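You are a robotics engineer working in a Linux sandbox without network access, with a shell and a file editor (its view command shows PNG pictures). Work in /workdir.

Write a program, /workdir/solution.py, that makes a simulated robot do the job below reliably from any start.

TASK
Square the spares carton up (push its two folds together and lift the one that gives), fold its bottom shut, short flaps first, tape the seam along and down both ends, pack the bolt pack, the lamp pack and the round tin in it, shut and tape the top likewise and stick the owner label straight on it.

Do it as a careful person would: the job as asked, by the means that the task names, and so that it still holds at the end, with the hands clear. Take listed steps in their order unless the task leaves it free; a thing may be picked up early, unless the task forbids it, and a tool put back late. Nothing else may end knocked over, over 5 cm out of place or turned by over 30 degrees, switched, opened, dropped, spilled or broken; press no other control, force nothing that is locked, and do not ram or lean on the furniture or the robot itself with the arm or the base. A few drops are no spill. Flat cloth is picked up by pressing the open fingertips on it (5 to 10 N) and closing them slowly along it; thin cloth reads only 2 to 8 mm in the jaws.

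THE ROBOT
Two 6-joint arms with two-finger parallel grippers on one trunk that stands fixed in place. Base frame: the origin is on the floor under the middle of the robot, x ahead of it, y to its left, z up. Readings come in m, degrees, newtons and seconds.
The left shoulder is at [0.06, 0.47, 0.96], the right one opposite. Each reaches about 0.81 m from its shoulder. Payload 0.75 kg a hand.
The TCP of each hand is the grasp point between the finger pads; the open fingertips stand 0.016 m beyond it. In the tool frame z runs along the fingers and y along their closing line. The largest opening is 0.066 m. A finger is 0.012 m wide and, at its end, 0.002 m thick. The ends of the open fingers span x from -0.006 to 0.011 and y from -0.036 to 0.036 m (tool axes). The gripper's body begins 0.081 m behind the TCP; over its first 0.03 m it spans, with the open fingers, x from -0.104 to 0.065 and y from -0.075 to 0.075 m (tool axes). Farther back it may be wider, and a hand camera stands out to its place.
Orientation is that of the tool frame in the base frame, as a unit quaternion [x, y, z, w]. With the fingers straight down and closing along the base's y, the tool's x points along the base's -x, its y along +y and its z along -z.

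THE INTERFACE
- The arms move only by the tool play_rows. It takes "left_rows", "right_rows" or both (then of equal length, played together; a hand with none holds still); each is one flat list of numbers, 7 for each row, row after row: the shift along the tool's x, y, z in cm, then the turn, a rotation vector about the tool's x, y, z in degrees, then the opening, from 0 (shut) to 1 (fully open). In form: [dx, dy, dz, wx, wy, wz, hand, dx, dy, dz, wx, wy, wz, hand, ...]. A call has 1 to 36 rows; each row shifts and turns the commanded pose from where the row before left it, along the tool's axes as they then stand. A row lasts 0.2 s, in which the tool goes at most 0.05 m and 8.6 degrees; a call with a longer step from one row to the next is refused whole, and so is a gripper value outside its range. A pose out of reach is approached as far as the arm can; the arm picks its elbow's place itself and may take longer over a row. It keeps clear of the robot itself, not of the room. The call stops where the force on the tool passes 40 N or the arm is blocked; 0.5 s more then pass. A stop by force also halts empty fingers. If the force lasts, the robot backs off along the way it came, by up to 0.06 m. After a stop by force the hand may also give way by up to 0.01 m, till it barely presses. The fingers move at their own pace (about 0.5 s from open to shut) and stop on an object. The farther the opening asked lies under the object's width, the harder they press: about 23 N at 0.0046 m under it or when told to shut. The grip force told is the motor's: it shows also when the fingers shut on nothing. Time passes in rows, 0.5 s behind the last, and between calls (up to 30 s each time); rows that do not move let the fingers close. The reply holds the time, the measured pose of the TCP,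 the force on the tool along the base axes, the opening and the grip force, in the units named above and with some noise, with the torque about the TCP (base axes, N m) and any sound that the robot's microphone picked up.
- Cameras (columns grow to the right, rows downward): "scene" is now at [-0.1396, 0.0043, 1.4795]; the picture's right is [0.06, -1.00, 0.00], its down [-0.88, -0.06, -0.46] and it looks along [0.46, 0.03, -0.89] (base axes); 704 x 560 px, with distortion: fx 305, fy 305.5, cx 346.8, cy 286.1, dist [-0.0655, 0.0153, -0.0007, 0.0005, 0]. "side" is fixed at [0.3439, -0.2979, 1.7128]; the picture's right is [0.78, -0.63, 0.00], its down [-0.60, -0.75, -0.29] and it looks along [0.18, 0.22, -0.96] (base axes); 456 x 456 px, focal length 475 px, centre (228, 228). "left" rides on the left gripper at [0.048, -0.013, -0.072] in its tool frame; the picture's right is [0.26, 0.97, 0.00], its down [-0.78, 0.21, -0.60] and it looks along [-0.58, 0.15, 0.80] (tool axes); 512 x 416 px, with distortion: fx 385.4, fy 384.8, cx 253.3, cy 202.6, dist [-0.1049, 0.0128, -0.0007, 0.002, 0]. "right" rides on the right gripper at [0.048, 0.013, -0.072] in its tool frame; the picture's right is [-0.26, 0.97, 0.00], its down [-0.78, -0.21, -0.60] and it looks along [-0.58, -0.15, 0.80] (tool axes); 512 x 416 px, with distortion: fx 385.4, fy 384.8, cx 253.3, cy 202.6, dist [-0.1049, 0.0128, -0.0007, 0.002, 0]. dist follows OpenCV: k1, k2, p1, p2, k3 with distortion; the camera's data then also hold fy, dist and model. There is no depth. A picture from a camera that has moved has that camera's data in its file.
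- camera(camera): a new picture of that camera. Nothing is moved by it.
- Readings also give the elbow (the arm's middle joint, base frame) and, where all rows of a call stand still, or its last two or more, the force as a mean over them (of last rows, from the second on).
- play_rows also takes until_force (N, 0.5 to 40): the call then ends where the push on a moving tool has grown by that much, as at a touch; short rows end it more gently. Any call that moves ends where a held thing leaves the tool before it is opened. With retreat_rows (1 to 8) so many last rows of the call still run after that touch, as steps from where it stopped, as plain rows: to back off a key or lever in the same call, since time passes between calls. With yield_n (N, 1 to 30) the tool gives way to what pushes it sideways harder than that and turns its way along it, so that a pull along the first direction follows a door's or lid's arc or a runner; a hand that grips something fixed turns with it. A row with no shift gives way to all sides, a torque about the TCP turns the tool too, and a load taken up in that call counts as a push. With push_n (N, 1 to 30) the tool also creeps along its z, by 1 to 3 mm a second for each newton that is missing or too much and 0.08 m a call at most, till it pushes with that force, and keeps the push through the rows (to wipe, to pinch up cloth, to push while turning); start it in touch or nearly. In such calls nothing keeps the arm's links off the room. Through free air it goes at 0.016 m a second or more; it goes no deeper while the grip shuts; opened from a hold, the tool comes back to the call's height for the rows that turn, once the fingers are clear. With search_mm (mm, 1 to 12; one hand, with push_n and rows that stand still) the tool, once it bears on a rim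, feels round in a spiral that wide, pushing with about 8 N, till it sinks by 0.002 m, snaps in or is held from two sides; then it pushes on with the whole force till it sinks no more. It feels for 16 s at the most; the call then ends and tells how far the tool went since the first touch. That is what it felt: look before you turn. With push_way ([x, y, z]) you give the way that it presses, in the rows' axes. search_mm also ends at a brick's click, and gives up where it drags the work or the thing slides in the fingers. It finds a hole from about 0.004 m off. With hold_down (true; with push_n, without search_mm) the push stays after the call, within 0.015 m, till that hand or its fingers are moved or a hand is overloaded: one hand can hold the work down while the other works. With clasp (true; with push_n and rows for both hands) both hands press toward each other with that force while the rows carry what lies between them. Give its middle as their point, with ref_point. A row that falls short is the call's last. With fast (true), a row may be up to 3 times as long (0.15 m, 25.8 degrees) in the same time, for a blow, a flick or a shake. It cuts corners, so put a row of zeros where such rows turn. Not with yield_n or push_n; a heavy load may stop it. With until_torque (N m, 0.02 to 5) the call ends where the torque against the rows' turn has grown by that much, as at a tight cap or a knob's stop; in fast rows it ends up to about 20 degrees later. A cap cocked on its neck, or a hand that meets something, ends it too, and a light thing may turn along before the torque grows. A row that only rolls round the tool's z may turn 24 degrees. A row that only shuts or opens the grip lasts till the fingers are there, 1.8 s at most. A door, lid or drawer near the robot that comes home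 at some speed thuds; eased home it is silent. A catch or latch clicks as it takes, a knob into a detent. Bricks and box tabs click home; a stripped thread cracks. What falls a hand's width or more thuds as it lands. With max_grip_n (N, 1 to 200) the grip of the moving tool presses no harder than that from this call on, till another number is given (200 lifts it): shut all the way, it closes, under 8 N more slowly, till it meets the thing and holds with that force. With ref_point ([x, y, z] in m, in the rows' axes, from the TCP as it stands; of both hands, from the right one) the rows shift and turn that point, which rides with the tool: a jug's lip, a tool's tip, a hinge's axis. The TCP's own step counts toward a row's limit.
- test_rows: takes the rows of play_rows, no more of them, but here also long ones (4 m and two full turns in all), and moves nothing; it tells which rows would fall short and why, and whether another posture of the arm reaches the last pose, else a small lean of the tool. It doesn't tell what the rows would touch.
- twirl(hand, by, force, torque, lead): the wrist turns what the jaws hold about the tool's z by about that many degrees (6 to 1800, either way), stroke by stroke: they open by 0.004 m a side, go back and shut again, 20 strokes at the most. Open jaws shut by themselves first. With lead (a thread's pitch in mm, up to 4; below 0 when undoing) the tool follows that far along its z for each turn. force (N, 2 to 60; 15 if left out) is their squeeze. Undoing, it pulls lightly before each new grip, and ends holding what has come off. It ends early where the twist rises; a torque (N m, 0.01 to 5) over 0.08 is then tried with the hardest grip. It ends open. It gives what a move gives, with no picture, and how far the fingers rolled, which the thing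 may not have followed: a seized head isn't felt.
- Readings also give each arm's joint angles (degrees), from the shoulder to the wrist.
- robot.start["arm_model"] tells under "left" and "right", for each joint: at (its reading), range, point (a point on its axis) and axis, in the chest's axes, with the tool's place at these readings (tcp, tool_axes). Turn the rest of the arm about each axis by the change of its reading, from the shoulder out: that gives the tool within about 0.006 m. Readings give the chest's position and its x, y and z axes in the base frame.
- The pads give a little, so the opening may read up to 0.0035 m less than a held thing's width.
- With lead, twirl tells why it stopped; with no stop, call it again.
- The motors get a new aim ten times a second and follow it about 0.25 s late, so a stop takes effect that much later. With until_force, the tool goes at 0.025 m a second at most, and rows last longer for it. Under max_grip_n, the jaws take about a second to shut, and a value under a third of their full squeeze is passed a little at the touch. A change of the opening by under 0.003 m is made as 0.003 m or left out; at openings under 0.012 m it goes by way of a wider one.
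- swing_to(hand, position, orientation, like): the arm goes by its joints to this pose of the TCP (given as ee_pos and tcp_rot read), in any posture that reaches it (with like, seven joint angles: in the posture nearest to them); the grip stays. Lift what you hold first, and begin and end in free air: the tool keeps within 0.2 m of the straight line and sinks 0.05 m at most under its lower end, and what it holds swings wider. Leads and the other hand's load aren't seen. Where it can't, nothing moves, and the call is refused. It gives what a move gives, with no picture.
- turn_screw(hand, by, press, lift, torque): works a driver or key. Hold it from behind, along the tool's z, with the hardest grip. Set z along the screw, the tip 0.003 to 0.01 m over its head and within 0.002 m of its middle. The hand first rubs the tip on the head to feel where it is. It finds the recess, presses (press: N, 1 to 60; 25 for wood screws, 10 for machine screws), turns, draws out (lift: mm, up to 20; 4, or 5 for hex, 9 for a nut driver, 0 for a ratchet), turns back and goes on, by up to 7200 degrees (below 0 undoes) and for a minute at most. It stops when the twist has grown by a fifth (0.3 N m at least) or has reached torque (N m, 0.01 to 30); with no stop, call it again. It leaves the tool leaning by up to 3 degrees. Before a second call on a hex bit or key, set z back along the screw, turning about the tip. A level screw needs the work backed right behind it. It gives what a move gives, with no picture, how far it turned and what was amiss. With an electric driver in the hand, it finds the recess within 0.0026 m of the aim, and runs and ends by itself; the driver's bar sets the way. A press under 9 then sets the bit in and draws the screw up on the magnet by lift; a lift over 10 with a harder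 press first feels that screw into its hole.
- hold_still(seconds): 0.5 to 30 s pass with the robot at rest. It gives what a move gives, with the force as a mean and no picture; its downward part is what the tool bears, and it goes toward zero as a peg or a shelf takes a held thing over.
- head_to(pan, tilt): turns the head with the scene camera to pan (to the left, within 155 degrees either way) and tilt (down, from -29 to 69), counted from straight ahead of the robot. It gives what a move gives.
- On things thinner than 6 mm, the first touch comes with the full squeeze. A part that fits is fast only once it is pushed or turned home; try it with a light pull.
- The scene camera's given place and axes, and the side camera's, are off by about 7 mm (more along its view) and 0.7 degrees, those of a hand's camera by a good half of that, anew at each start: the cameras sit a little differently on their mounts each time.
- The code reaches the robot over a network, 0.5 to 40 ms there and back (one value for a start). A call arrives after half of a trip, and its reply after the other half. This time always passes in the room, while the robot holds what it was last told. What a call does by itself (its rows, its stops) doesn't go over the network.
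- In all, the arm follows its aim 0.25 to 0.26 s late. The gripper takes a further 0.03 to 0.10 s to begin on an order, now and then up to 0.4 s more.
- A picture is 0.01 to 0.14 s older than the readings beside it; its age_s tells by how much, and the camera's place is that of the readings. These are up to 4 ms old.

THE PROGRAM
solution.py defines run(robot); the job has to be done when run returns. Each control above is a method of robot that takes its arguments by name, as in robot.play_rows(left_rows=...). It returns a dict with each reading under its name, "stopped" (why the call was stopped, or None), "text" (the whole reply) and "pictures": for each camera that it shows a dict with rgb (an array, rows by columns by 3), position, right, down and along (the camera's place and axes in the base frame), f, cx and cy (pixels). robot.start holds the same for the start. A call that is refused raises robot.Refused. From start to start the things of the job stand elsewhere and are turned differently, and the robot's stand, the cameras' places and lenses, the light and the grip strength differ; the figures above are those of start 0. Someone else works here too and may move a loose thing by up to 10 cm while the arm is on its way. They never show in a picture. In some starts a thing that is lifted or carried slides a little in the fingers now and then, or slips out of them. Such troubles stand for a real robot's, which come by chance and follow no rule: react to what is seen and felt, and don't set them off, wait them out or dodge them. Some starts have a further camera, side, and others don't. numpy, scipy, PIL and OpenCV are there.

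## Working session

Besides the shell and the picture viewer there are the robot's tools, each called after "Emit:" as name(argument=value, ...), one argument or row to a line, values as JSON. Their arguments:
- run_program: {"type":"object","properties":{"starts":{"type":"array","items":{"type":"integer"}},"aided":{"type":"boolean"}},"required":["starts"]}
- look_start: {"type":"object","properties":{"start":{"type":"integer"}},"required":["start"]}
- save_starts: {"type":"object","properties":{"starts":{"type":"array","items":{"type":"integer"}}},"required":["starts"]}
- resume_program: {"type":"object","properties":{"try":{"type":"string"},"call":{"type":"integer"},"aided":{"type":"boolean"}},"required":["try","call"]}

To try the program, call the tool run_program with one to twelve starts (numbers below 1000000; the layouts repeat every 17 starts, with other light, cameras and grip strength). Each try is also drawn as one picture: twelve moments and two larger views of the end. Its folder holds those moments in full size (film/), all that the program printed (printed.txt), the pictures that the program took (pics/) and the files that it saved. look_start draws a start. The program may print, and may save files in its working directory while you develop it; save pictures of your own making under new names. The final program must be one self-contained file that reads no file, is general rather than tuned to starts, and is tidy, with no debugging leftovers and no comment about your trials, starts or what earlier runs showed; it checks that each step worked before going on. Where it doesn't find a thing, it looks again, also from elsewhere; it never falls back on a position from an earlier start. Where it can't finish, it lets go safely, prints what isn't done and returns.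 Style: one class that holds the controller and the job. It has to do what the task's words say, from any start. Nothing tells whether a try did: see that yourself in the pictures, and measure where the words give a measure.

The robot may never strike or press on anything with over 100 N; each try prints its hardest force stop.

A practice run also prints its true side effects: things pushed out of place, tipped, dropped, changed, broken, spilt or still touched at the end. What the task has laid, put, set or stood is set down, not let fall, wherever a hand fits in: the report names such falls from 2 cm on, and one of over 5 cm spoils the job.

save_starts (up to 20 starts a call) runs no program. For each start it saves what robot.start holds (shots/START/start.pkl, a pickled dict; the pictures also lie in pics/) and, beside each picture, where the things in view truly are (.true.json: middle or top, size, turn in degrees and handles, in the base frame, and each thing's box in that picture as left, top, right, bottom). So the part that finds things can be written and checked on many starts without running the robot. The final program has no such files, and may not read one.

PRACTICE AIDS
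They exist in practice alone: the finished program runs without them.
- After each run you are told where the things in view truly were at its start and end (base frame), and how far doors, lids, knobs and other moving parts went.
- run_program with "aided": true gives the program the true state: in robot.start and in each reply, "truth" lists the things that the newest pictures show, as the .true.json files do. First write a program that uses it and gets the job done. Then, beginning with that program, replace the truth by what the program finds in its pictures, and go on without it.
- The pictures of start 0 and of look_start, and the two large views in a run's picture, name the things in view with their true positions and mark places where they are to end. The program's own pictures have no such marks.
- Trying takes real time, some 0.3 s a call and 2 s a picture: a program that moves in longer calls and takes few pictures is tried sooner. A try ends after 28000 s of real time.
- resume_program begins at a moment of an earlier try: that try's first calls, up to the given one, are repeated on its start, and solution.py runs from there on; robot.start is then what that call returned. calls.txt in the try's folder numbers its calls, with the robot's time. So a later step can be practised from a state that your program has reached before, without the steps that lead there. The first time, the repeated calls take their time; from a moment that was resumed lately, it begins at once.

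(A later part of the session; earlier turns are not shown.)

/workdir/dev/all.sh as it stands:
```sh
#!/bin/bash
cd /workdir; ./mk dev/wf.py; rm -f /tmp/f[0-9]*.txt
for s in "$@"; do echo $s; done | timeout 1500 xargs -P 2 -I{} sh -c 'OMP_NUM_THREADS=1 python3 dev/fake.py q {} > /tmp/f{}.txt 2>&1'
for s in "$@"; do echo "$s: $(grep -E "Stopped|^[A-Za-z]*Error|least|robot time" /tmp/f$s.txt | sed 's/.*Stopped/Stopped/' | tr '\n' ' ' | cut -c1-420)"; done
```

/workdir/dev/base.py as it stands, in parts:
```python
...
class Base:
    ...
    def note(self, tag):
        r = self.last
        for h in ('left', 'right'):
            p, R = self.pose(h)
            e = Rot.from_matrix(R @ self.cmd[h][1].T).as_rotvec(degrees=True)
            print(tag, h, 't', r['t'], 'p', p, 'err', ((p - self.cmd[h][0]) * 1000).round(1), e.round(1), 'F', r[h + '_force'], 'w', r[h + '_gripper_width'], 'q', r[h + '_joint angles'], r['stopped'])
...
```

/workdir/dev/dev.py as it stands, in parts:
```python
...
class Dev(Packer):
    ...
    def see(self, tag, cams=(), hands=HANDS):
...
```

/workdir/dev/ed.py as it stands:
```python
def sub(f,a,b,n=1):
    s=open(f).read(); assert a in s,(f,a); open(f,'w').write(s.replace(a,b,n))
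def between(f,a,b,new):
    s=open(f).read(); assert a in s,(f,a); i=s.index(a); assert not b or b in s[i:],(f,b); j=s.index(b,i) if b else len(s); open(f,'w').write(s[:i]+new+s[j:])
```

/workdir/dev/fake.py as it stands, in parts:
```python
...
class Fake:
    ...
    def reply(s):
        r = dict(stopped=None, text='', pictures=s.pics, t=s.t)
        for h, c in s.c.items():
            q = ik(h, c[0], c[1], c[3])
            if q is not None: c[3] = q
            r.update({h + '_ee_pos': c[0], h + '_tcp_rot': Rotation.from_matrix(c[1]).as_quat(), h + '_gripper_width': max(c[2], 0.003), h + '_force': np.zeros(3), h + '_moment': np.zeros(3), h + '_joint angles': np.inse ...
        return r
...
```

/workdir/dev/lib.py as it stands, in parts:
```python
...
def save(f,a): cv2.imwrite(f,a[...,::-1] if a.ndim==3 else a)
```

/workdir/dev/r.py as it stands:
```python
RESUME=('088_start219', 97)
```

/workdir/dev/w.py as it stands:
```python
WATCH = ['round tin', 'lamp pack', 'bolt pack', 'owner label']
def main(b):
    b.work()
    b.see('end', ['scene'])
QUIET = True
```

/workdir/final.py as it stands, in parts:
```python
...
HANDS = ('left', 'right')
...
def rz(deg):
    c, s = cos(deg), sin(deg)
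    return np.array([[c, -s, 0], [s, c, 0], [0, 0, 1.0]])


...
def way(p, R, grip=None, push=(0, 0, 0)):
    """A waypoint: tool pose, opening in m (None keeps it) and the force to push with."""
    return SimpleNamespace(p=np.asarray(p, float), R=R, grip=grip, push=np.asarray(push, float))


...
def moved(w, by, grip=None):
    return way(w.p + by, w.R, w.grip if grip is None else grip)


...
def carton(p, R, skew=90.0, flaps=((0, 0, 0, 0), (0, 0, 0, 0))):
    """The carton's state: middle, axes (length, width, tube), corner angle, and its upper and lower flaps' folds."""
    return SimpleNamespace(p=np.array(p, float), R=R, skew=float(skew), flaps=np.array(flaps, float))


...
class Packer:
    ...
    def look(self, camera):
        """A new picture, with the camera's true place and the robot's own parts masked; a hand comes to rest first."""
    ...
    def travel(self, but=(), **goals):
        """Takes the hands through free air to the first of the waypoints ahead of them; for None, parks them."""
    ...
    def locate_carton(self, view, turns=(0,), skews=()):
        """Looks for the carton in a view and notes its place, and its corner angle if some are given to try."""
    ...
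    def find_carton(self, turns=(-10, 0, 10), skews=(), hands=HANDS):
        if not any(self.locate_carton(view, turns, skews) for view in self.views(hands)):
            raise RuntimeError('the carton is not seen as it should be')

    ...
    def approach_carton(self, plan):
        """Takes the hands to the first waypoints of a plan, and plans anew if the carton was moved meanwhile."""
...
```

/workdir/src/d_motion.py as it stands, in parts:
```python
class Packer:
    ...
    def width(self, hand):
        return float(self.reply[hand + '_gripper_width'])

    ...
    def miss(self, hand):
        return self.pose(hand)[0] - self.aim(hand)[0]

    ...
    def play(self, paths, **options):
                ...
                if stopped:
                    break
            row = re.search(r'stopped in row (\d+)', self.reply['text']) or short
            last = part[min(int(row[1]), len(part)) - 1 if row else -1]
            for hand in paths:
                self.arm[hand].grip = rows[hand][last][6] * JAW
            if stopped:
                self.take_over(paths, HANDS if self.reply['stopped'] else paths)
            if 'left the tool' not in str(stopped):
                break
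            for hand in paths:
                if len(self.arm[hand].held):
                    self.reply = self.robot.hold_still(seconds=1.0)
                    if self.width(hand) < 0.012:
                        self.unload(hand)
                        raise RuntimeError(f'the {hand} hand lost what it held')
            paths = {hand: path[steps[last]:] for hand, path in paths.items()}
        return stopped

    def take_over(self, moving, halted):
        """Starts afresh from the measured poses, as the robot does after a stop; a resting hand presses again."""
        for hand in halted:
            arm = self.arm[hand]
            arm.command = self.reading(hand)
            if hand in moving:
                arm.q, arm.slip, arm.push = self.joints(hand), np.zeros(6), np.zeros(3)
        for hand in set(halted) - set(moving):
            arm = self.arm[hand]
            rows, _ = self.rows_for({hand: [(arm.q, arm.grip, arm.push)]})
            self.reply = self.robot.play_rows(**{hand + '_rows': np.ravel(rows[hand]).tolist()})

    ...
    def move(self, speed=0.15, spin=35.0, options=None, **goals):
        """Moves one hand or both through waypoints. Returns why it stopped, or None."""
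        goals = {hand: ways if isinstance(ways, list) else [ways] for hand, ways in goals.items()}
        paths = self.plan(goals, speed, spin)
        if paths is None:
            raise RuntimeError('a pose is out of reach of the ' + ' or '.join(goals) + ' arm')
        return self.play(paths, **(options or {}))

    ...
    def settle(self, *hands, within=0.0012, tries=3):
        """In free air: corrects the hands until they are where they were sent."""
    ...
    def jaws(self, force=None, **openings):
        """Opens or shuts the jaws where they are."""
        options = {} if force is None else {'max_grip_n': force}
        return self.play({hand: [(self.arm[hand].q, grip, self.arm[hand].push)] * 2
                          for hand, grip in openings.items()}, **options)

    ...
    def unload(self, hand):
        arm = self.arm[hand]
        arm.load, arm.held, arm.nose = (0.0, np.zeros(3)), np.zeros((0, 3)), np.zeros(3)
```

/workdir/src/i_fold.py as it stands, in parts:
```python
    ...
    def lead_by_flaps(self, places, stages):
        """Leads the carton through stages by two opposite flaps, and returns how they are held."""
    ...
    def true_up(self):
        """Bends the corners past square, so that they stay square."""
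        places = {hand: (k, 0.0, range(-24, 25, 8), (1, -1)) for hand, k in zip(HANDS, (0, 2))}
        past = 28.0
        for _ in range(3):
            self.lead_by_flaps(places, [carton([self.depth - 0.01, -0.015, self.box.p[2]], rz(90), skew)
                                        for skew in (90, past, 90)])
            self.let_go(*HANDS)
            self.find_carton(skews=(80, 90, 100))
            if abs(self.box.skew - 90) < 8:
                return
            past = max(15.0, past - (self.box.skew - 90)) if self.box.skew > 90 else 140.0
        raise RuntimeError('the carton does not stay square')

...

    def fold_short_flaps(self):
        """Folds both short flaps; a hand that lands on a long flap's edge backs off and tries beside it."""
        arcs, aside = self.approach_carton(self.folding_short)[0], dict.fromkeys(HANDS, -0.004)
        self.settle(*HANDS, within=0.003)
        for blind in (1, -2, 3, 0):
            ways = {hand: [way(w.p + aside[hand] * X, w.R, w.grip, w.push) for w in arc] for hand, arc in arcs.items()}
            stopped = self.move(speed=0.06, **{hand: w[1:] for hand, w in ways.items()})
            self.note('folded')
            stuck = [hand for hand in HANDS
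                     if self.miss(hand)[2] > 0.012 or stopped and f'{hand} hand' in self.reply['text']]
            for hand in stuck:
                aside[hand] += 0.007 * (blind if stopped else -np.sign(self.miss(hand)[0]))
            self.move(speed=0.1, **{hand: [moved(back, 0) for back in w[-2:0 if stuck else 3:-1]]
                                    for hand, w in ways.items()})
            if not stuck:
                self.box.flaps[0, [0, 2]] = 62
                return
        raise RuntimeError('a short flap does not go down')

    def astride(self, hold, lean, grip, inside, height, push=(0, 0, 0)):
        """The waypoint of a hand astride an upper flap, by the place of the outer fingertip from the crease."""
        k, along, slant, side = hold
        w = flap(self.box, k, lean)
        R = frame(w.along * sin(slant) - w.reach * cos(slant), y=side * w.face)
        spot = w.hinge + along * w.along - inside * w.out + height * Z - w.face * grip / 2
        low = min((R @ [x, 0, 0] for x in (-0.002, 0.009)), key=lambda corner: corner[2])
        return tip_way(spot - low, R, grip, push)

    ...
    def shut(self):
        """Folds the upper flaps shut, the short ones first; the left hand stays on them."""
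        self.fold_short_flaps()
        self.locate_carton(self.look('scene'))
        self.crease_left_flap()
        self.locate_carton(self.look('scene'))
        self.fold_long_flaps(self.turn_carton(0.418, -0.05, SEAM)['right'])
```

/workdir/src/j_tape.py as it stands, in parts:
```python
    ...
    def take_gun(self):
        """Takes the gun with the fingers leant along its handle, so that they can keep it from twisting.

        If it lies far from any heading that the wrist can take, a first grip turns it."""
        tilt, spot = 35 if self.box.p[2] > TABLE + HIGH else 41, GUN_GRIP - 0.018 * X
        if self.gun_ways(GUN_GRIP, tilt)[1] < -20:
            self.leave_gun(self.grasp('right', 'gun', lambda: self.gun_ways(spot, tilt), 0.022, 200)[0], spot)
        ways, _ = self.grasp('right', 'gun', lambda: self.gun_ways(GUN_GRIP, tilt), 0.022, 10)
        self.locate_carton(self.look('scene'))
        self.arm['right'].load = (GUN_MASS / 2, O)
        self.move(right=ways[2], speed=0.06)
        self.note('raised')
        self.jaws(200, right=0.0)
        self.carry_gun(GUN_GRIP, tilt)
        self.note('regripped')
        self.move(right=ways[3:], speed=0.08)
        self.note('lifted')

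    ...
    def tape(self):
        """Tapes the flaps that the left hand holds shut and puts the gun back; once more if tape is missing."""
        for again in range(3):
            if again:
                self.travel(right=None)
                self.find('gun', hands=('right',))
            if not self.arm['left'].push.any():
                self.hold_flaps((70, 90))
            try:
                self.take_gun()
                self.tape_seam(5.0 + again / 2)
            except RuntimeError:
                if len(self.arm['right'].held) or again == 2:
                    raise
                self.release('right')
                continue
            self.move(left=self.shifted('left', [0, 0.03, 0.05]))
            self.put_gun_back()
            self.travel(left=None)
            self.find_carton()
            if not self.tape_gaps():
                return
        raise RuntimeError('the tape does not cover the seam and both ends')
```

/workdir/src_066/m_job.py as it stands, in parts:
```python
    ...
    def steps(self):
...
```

```bash
cd /workdir && ls runs/088_start219 runs/088_start219/film | head -40; ls runs/088_start219/pics | sed -n '1,200p' | grep -n "09[0-9]\|10[0-9]" | head; grep -n "" runs/088_start219/calls.txt | sed -n '90,110p'
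```

```text
runs/088_start219:
calls.txt
film
film.png
pics
printed.txt
solution.py
states.pkl
views.pkl

runs/088_start219/film:
00_0s.png
01_15s.png
02_35s.png
03_57s.png
04_91s.png
05_132s.png
06_149s.png
07_160s.png
08_180s.png
09_198s.png
10_216s.png
11_241s.png
63:091_scene.json
64:091_scene.png
65:100_scene.json
66:100_scene.png
67:102_scene.json
68:102_scene.png
90:90 189.8 s play_rows
91:91 191.2 s play_rows
92:92 197.6 s play_rows
93:93 198.7 s play_rows
94:94 199.8 s play_rows
95:95 199.8 s camera
96:96 204.1 s play_rows
97:97 204.1 s camera
98:98 209.4 s play_rows
99:99 212.1 s play_rows
100:100 216.0 s play_rows
101:101 218.5 s play_rows
102:102 222.4 s play_rows
103:103 224.9 s play_rows
104:104 228.9 s play_rows
105:105 231.4 s play_rows
106:106 232.1 s play_rows
107:107 233.2 s play_rows
108:108 234.4 s play_rows
109:109 235.2 s play_rows
110:110 236.1 s play_rows
```

```bash
cd /workdir && ls runs/088_start219/pics | tail -12; rm -f v/a.png; python3 - <<'E'
from PIL import Image
import glob
fs=sorted(glob.glob('runs/088_start219/pics/*_scene.png'))[-2:]
ims=[Image.open(f).crop((230,150,480,380)).resize((600,552),Image.LANCZOS) for f in fs]
f=Image.open('runs/088_start219/film/10_216s.png'); print(f.size, fs)
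f=f.resize((int(f.width*552/f.height),552))
o=Image.new('RGB',(1200+f.width,552)); o.paste(ims[0],(0,0)); o.paste(ims[1],(600,0)); o.paste(f,(1200,0)); o.save('v/a.png')
E
```

```text
091_scene.json
091_scene.png
100_scene.json
100_scene.png
102_scene.json
102_scene.png
110_scene.json
110_scene.png
112_scene.json
112_scene.png
130_scene.json
130_scene.png
(640, 400) ['runs/088_start219/pics/112_scene.png', 'runs/088_start219/pics/130_scene.png']
```

View /workdir/v/a.png

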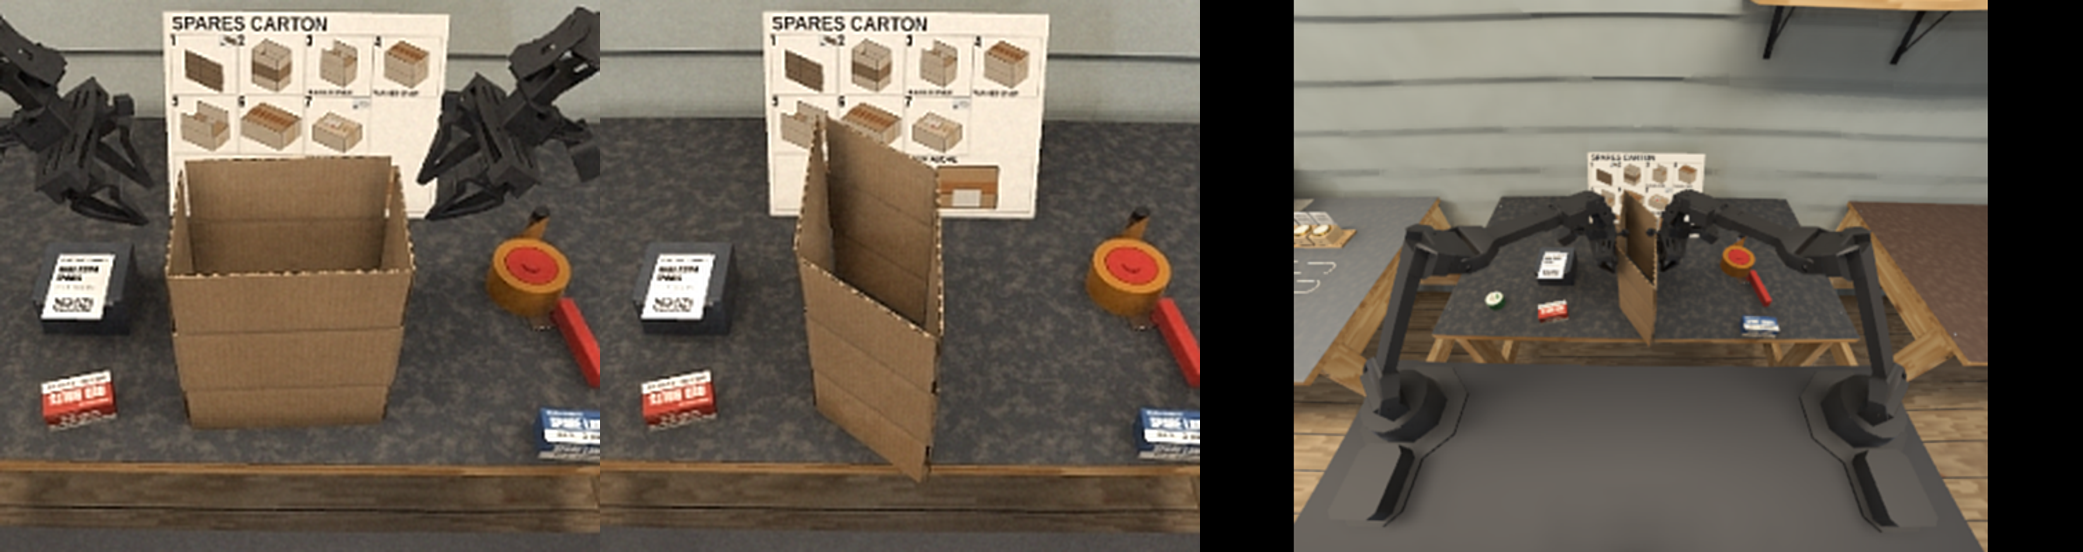

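```bash
cd /workdir && cat > /tmp/e.py <<'E'
exec(open('dev/ed.py').read())
between('src/i_fold.py', '    def fold_short_flaps(self):', '    def astride(self', '''    def shears(self):
        """Looks whether the carton's corners have given way."""
        box = self.box
        self.locate_carton(self.look('scene'), (-25, 0, 25), (65, 90, 115))
        seen, self.box = self.box, box
        return abs(seen.skew - 90) > 14

    def fold_short_flaps(self):
        """Folds both short flaps; a hand that lands on a long flap's edge backs off and tries beside it.

        If the corners give instead of the flaps, the carton is made square again."""
        aside = dict.fromkeys(HANDS, -0.004)
        for blind in (1, -2, 3, 0, 0):
            ways = {hand: [way(w.p + aside[hand] * X, w.R, w.grip, w.push) for w in arc]
                    for hand, arc in self.approach_carton(self.folding_short)[0].items()}
            self.settle(*HANDS, within=0.003)
            stopped = self.move(speed=0.06, **{hand: w[1:5] for hand, w in ways.items()})
            if self.shears():
                self.move(speed=0.1, **{hand: [moved(back, 0) for back in w[3::-1]] for hand, w in ways.items()})
                self.travel(left=None, right=None)
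                self.find_carton(range(-40, 41, 10), range(50, 131, 20))
                self.true_up()
                continue
            stopped = stopped or self.move(speed=0.06, **{hand: w[5:] for hand, w in ways.items()})
            self.note('folded')
            stuck = [hand for hand in HANDS
                     if self.miss(hand)[2] > 0.012 or stopped and f'{hand} hand' in self.reply['text']]
            for hand in stuck:
                aside[hand] += 0.007 * (blind if stopped else -np.sign(self.miss(hand)[0]))
            self.move(speed=0.1, **{hand: [moved(back, 0) for back in (w[-2::-1] if stuck else w[-2:3:-1])]
                                    for hand, w in ways.items()})
            if not stuck:
                self.box.flaps[0, [0, 2]] = 62
                return
        raise RuntimeError('a short flap does not go down')

''')
sub('src/i_fold.py', '''            self.lead_by_flaps(places, [carton([self.depth - 0.01, -0.015, self.box.p[2]], rz(90), skew)
                                        for skew in (90, past, 90)])''', '''            self.lead_by_flaps(places, [carton([self.depth - 0.01, -0.015, self.box.p[2]], rz(90), skew)
                                        for skew in (90, past if self.box.skew > 85 else 140, 90)])''')
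sub('src/i_fold.py', '''past = max(15.0, past - (self.box.skew - 90)) if self.box.skew > 90 else 140.0''', '''past = max(15.0, past - max(0.0, self.box.skew - 90))''')
between('src/d_motion.py', "            if 'left the tool' not in str(stopped):", "            paths = {hand: path[steps[last]:]", '''            loose = 'left the tool' in str(stopped)
            for hand in paths:
                if len(self.arm[hand].held):
                    self.check_hold(hand, loose)
            if not loose:
                break
''')
sub('src/d_motion.py', "    def take_over(self, moving, halted):", '''    def check_hold(self, hand, loose=False):
        """Makes sure that a thing is still in the jaws; if it has come loose, they first get time to shut."""
        if loose:
            self.reply = self.robot.hold_still(seconds=1.0)
        if self.width(hand) < 0.012:
            self.unload(hand)
            raise RuntimeError(f'the {hand} hand lost what it held')

    def take_over(self, moving, halted):''')
sub('src/j_tape.py', '''        self.jaws(200, right=0.0)
        self.carry_gun''', '''        self.jaws(200, right=0.0)
        self.check_hold('right')
        self.carry_gun''')
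sub('src/j_tape.py', "for again in range(3):", "for again in range(4):")
sub('src/j_tape.py', "or again == 2:", "or again == 3:")
E
cat dev/ed.py; python3 /tmp/e.py; sed -n '/def play/,/def take_over/p' src/d_motion.py | tail -25
```

```text
def sub(f,a,b,n=1):
    s=open(f).read(); assert a in s,(f,a); open(f,'w').write(s.replace(a,b,n))
def between(f,a,b,new):
    s=open(f).read(); assert a in s,(f,a); i=s.index(a); assert not b or b in s[i:],(f,b); j=s.index(b,i) if b else len(s); open(f,'w').write(s[:i]+new+s[j:])
                    break
            row = re.search(r'stopped in row (\d+)', self.reply['text']) or short
            last = part[min(int(row[1]), len(part)) - 1 if row else -1]
            for hand in paths:
                self.arm[hand].grip = rows[hand][last][6] * JAW
            if stopped:
                self.take_over(paths, HANDS if self.reply['stopped'] else paths)
            loose = 'left the tool' in str(stopped)
            for hand in paths:
                if len(self.arm[hand].held):
                    self.check_hold(hand, loose)
            if not loose:
                break
            paths = {hand: path[steps[last]:] for hand, path in paths.items()}
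        return stopped

    def check_hold(self, hand, loose=False):
        """Makes sure that a thing is still in the jaws; if it has come loose, they first get time to shut."""
        if loose:
            self.reply = self.robot.hold_still(seconds=1.0)
        if self.width(hand) < 0.012:
            self.unload(hand)
            raise RuntimeError(f'the {hand} hand lost what it held')

    def take_over(self, moving, halted):
```

```bash
cd /workdir && cat > dev/x.py <<'E'
def main(b):
    first = [True]
    plan = b.folding_short
    def low():
        ways = plan()[0]
        if first:
            first.pop()
            ways = {h: w[:2] + [way(np.r_[v.p[0] + (0.02 if h == 'right' else -0.02) * k / 3, v.p[1], w[1].p[2] - 0.065], v.R, v.grip, v.push) for k, v in enumerate(w[2:])] for h, w in ways.items()}
            for h in ways: ways[h][1] = moved(ways[h][1], -0.065 * Z)
        return [ways]
    b.folding_short = low
    sh = b.shears
    def shears():
        r = sh(); b.see(f'shears {r}'); return r
    b.shears = shears
    b.fold_short_flaps()
    b.see('end', ['scene'])
E
./mk dev/x.py dev/r.py
```

```text
(no output)
```

Emit:
resume_program(
  try="088_start219",
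  call=97,
  aided=true,
)

```text
start 219: the program ran to its end; ended at 248 s after 24 calls; force stops 0; side effects: none; picture: runs/094_start219/film.png
truly, at the start (base frame, m): spares carton middle [0.495, 0.05, 0.722], turned -90.0 degrees; bolt pack middle [0.391, 0.249, 0.737], turned 104.0 degrees; spares carton inside top [0.45, 0.05, 0.808], turned -90.0 degrees; lamp pack middle [0.383, -0.32, 0.74], turned -93.0 degrees; round tin middle [0.432, 0.443, 0.735], turned -144.0 degrees; owner label middle [0.535, 0.265, 0.795], turned -90.0 degrees; label feeder middle [0.561, 0.265, 0.757], turned -90.0 degrees; spares carton back bottom flap middle [0.401, -0.12, 0.732], turned to 0.0 degrees (shut 90.0, open 0.0); spares carton front bottom flap middle [0.401, 0.05, 0.722], turned to 0.0 degrees (shut 90.0, open 0.0); spares carton back wall middle [0.495, -0.12, 0.732], turned to 178.0 degrees (shut 90.0, open 0.0); spares carton left bottom flap middle [0.405, 0.085, 0.729], turned to 0.0 degrees (shut 90.0, open 0.0); spares carton left wall middle [0.495, 0.085, 0.729], turned to 2.0 degrees (shut 90.0, open 0.0); spares carton left top flap middle [0.585, 0.085, 0.729], turned to 0.0 degrees (shut 90.0, open 0.0); spares carton back top flap middle [0.589, -0.12, 0.732], turned to 0.0 degrees (shut 90.0, open 0.0)
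truly, at the end (base frame, m): spares carton middle [0.363, -0.016, 0.856], turned -89.0 degrees; bolt pack middle [0.391, 0.249, 0.737], turned 104.0 degrees; spares carton inside top [0.449, -0.015, 0.901], turned -89.0 degrees; lamp pack middle [0.346, -0.369, 0.74], turned -94.0 degrees; round tin middle [0.432, 0.443, 0.735], turned -144.0 degrees; owner label middle [0.535, 0.265, 0.795], turned -90.0 degrees; spares carton right bottom flap middle [0.451, -0.099, 0.922], turned to 64.1 degrees (shut 90.0, open 0.0); spares carton left bottom flap middle [0.448, 0.067, 0.922], turned to 64.7 degrees (shut 90.0, open 0.0); spares carton left wall middle [0.448, 0.106, 0.856], turned to 89.0 degrees (shut 90.0, open 0.0); spares carton right wall middle [0.451, -0.138, 0.856], turned to 89.0 degrees (shut 90.0, open 0.0); spares carton back bottom flap middle [0.539, -0.016, 0.95], turned to -4.1 degrees (shut 90.0, open 0.0); spares carton front bottom flap middle [0.363, -0.016, 0.95], turned to 0.0 degrees (shut 90.0, open 0.0); spares carton back wall middle [0.536, -0.016, 0.856], turned to 91.0 degrees (shut 90.0, open 0.0); spares carton left top flap middle [0.448, 0.107, 0.767], turned to -1.3 degrees (shut 90.0, open 0.0); spares carton right top flap middle [0.451, -0.138, 0.767], turned to 0.1 degrees (shut 90.0, open 0.0); spares carton back top flap middle [0.536, -0.016, 0.763], turned to 0.1 degrees (shut 90.0, open 0.0)
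truly, parts that move: spares carton back bottom flap turns from 90 (shut) to 0 (open) degrees: 0 at the start, -4.1 to 0 on the way, -4.1 at the end; spares carton front bottom flap turns from 90 (shut) to 0 (open) degrees: 0 at the start, 0 to 0 on the way, 0 at the end; spares carton back wall turns from 90 (shut) to 0 (open) degrees: 178 at the start, 90.1 to 178 on the way, 91 at the end; spares carton left bottom flap turns from 90 (shut) to 0 (open) degrees: 0 at the start, 0 to 126.4 on the way, 64.7 at the end; spares carton left wall turns from 90 (shut) to 0 (open) degrees: 2 at the start, 2 to 89.9 on the way, 89 at the end; spares carton left top flap turns from 90 (shut) to 0 (open) degrees: 0 at the start, -1.4 to 0 on the way, -1.3 at the end; spares carton back top flap turns from 90 (shut) to 0 (open) degrees: 0 at the start, 0 to 1.4 on the way, 0.1 at the end; spares carton right bottom flap turns from 90 (shut) to 0 (open) degrees: 0.3 at the start, -0.2 to 125.5 on the way, 64.1 at the end
  carton by scene: C[443 -11 856] h92 r0 t0 s91 q 0.75
  carton by scene: C[406  -2 856] h137 r0 t0 s129 q 0.67
#101 shears True L[420 95 901]e[-2 0 -2]F[-6 6 0]w56 R[453 -115 902]e[-3 3 0]F[-8 -6 1]w56 | C[413 -9 856] h137 r-0 t0 s136 bb-4
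  carton by scene: C[409  -7 856] h131 r0 t0 s127 q 0.87
#104 seen L[294 473 1058]e[0 0 -1]F[5 -1 3]w56 R[295 -472 1058]e[0 1 -1]F[5 1 2]w56 | C[419 -6 856] h131 r-0 t0 s128
chose left room 0.0150 cost 0.0000
chose right room 0.0150 cost 0.0008
  carton by scene: C[409  -7 856] h131 r0 t0 s127 q 0.94
#110 pinched L[330 85 971]e[0 0 -1]F[2 -4 10]w2 R[487 -102 971]e[1 -3 -1]F[-9 -10 0]w2 | C[420 -7 856] h132 r-0 t0 s128 bb-4
  carton by scene: C[442 -16 856] h90 r0 t0 s90 q 0.74
#114 seen L[442 108 1027]e[2 2 0]F[-11 8 -6]w40 R[434 -138 1026]e[0 -1 -1]F[1 0 -5]w41 | C[452 -15 856] h91 r-0 t0 s90 bb-4
  carton by scene: C[442 -17 856] h90 r0 t0 s90 q 0.75
  carton by scene: C[441  -7 856] h90 r0 t0 s84 q 0.77
#118 shears False L[445 98 967]e[6 8 -2]F[-8 10 0]w56 R[443 -131 967]e[4 -8 -2]F[-7 -11 0]w55 | C[452 -15 856] h91 r0 t0 s90 bb-4 lb27 rb28
#119 folded L[444 64 890]e[5 4 2]F[-4 3 3]w57 R[442 -95 890]e[4 -2 1]F[-5 -6 4]w56 | C[452 -15 856] h91 r0 t0 s90 bb-4 lb126 rb126
#121 end L[439 91 968]e[1 0 -2]F[9 -6 0]w56 R[438 -123 969]e[0 0 -1]F[8 7 -1]w56 | C[449 -16 856] h91 r0 t0 s91 bb-4 lb65 rb64
```

```bash
cd /workdir && sed -i 's/past = 28.0/past = 26.0/' src/i_fold.py && timeout 400 dev/all.sh 0; ./mk dev/w.py
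```

```text
0: RuntimeError: the right hand lost what it held Stopped, as the right hand lost what it held. Not done: taping the bottom, packing, folding the top shut, taping the top, labelling robot time 223 cpu 49 least [] 38l.roun-1 39l.roun1 40l.roun2 41l.roun2 42l.roun1 
```

```bash
cd /workdir && tail -25 /tmp/f0.txt | cut -c1-170; grep -n "width" dev/fake.py dev/wf.py | cut -c1-220
```

```text
chose right room 0.0080 cost 0.0004
109 gripped, 111 raised, chose right room 0.0080 cost 0.0004
chose right room 0.0080 cost 0.0004
123 gripped, 125 raised, chose right room 0.0080 cost 0.0004
chose right room 0.0080 cost 0.0004
137 gripped, 139 raised, chose right room 0.0080 cost 0.0004
chose right room 0.0080 cost 0.0004
151 gripped, 153 raised, Traceback (most recent call last):
  File "solution.py", line 2118, in work
    part()
    ~~~~^^
  File "solution.py", line 1875, in tape
    self.take_gun()
    ~~~~~~~~~~~~~^^
  File "solution.py", line 1748, in take_gun
    self.check_hold('right')
    ~~~~~~~~~~~~~~~^^^^^^^^^
  File "solution.py", line 730, in check_hold
    raise RuntimeError(f'the {hand} hand lost what it held')
RuntimeError: the right hand lost what it held

Stopped, as the right hand lost what it held. Not done: taping the bottom, packing, folding the top shut, taping the top, labelling

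robot time 223 cpu 49
least [] 38l.roun-1 39l.roun1 40l.roun2 41l.roun2 42l.roun1
dev/fake.py:18:            r.update({h + '_ee_pos': c[0], h + '_tcp_rot': Rotation.from_matrix(c[1]).as_quat(), h + '_gripper_width': max(c[2], 0.003), h + '_force': np.zeros(3), h + '_moment': np.zeros(3), h + '_joint a
dev/wf.py:18:    def width(h):
dev/wf.py:20:        if fr.f_code.co_name == 'grasp': return fr.f_locals['width']
dev/wf.py:21:        return Packer.width(b, h)
dev/wf.py:22:    b.width = width
```

```bash
cd /workdir && sed -i "s/        return Packer.width(b, h)/        if fr.f_code.co_name == 'check_hold': return 0.022\n        return Packer.width(b, h)/" dev/wf.py && timeout 500 dev/all.sh 0; ./mk dev/w.py
```

```text
0: robot time 599 cpu 61 least [(122, -0.009), (123, -0.042), (124, -0.036), (125, 0.011), (126, 0.01), (127, 0.011), (128, 0.004), (129, -0.001), (130, -0.005), (131, -0.009), (132, -0.006), (296, -0.013), (297, -0.053), (298, -0.047), (299, 0.003), (300, 0.008), (301, 0.0), (302, -0.009), (303, -0.014), (304, -0.019), (305, -0.023), (306, -0.02), (307, 0.005)] 38l.roun-1 39l.roun1 40l.roun2 41l.roun2 42l.roun1 158l.fe
```

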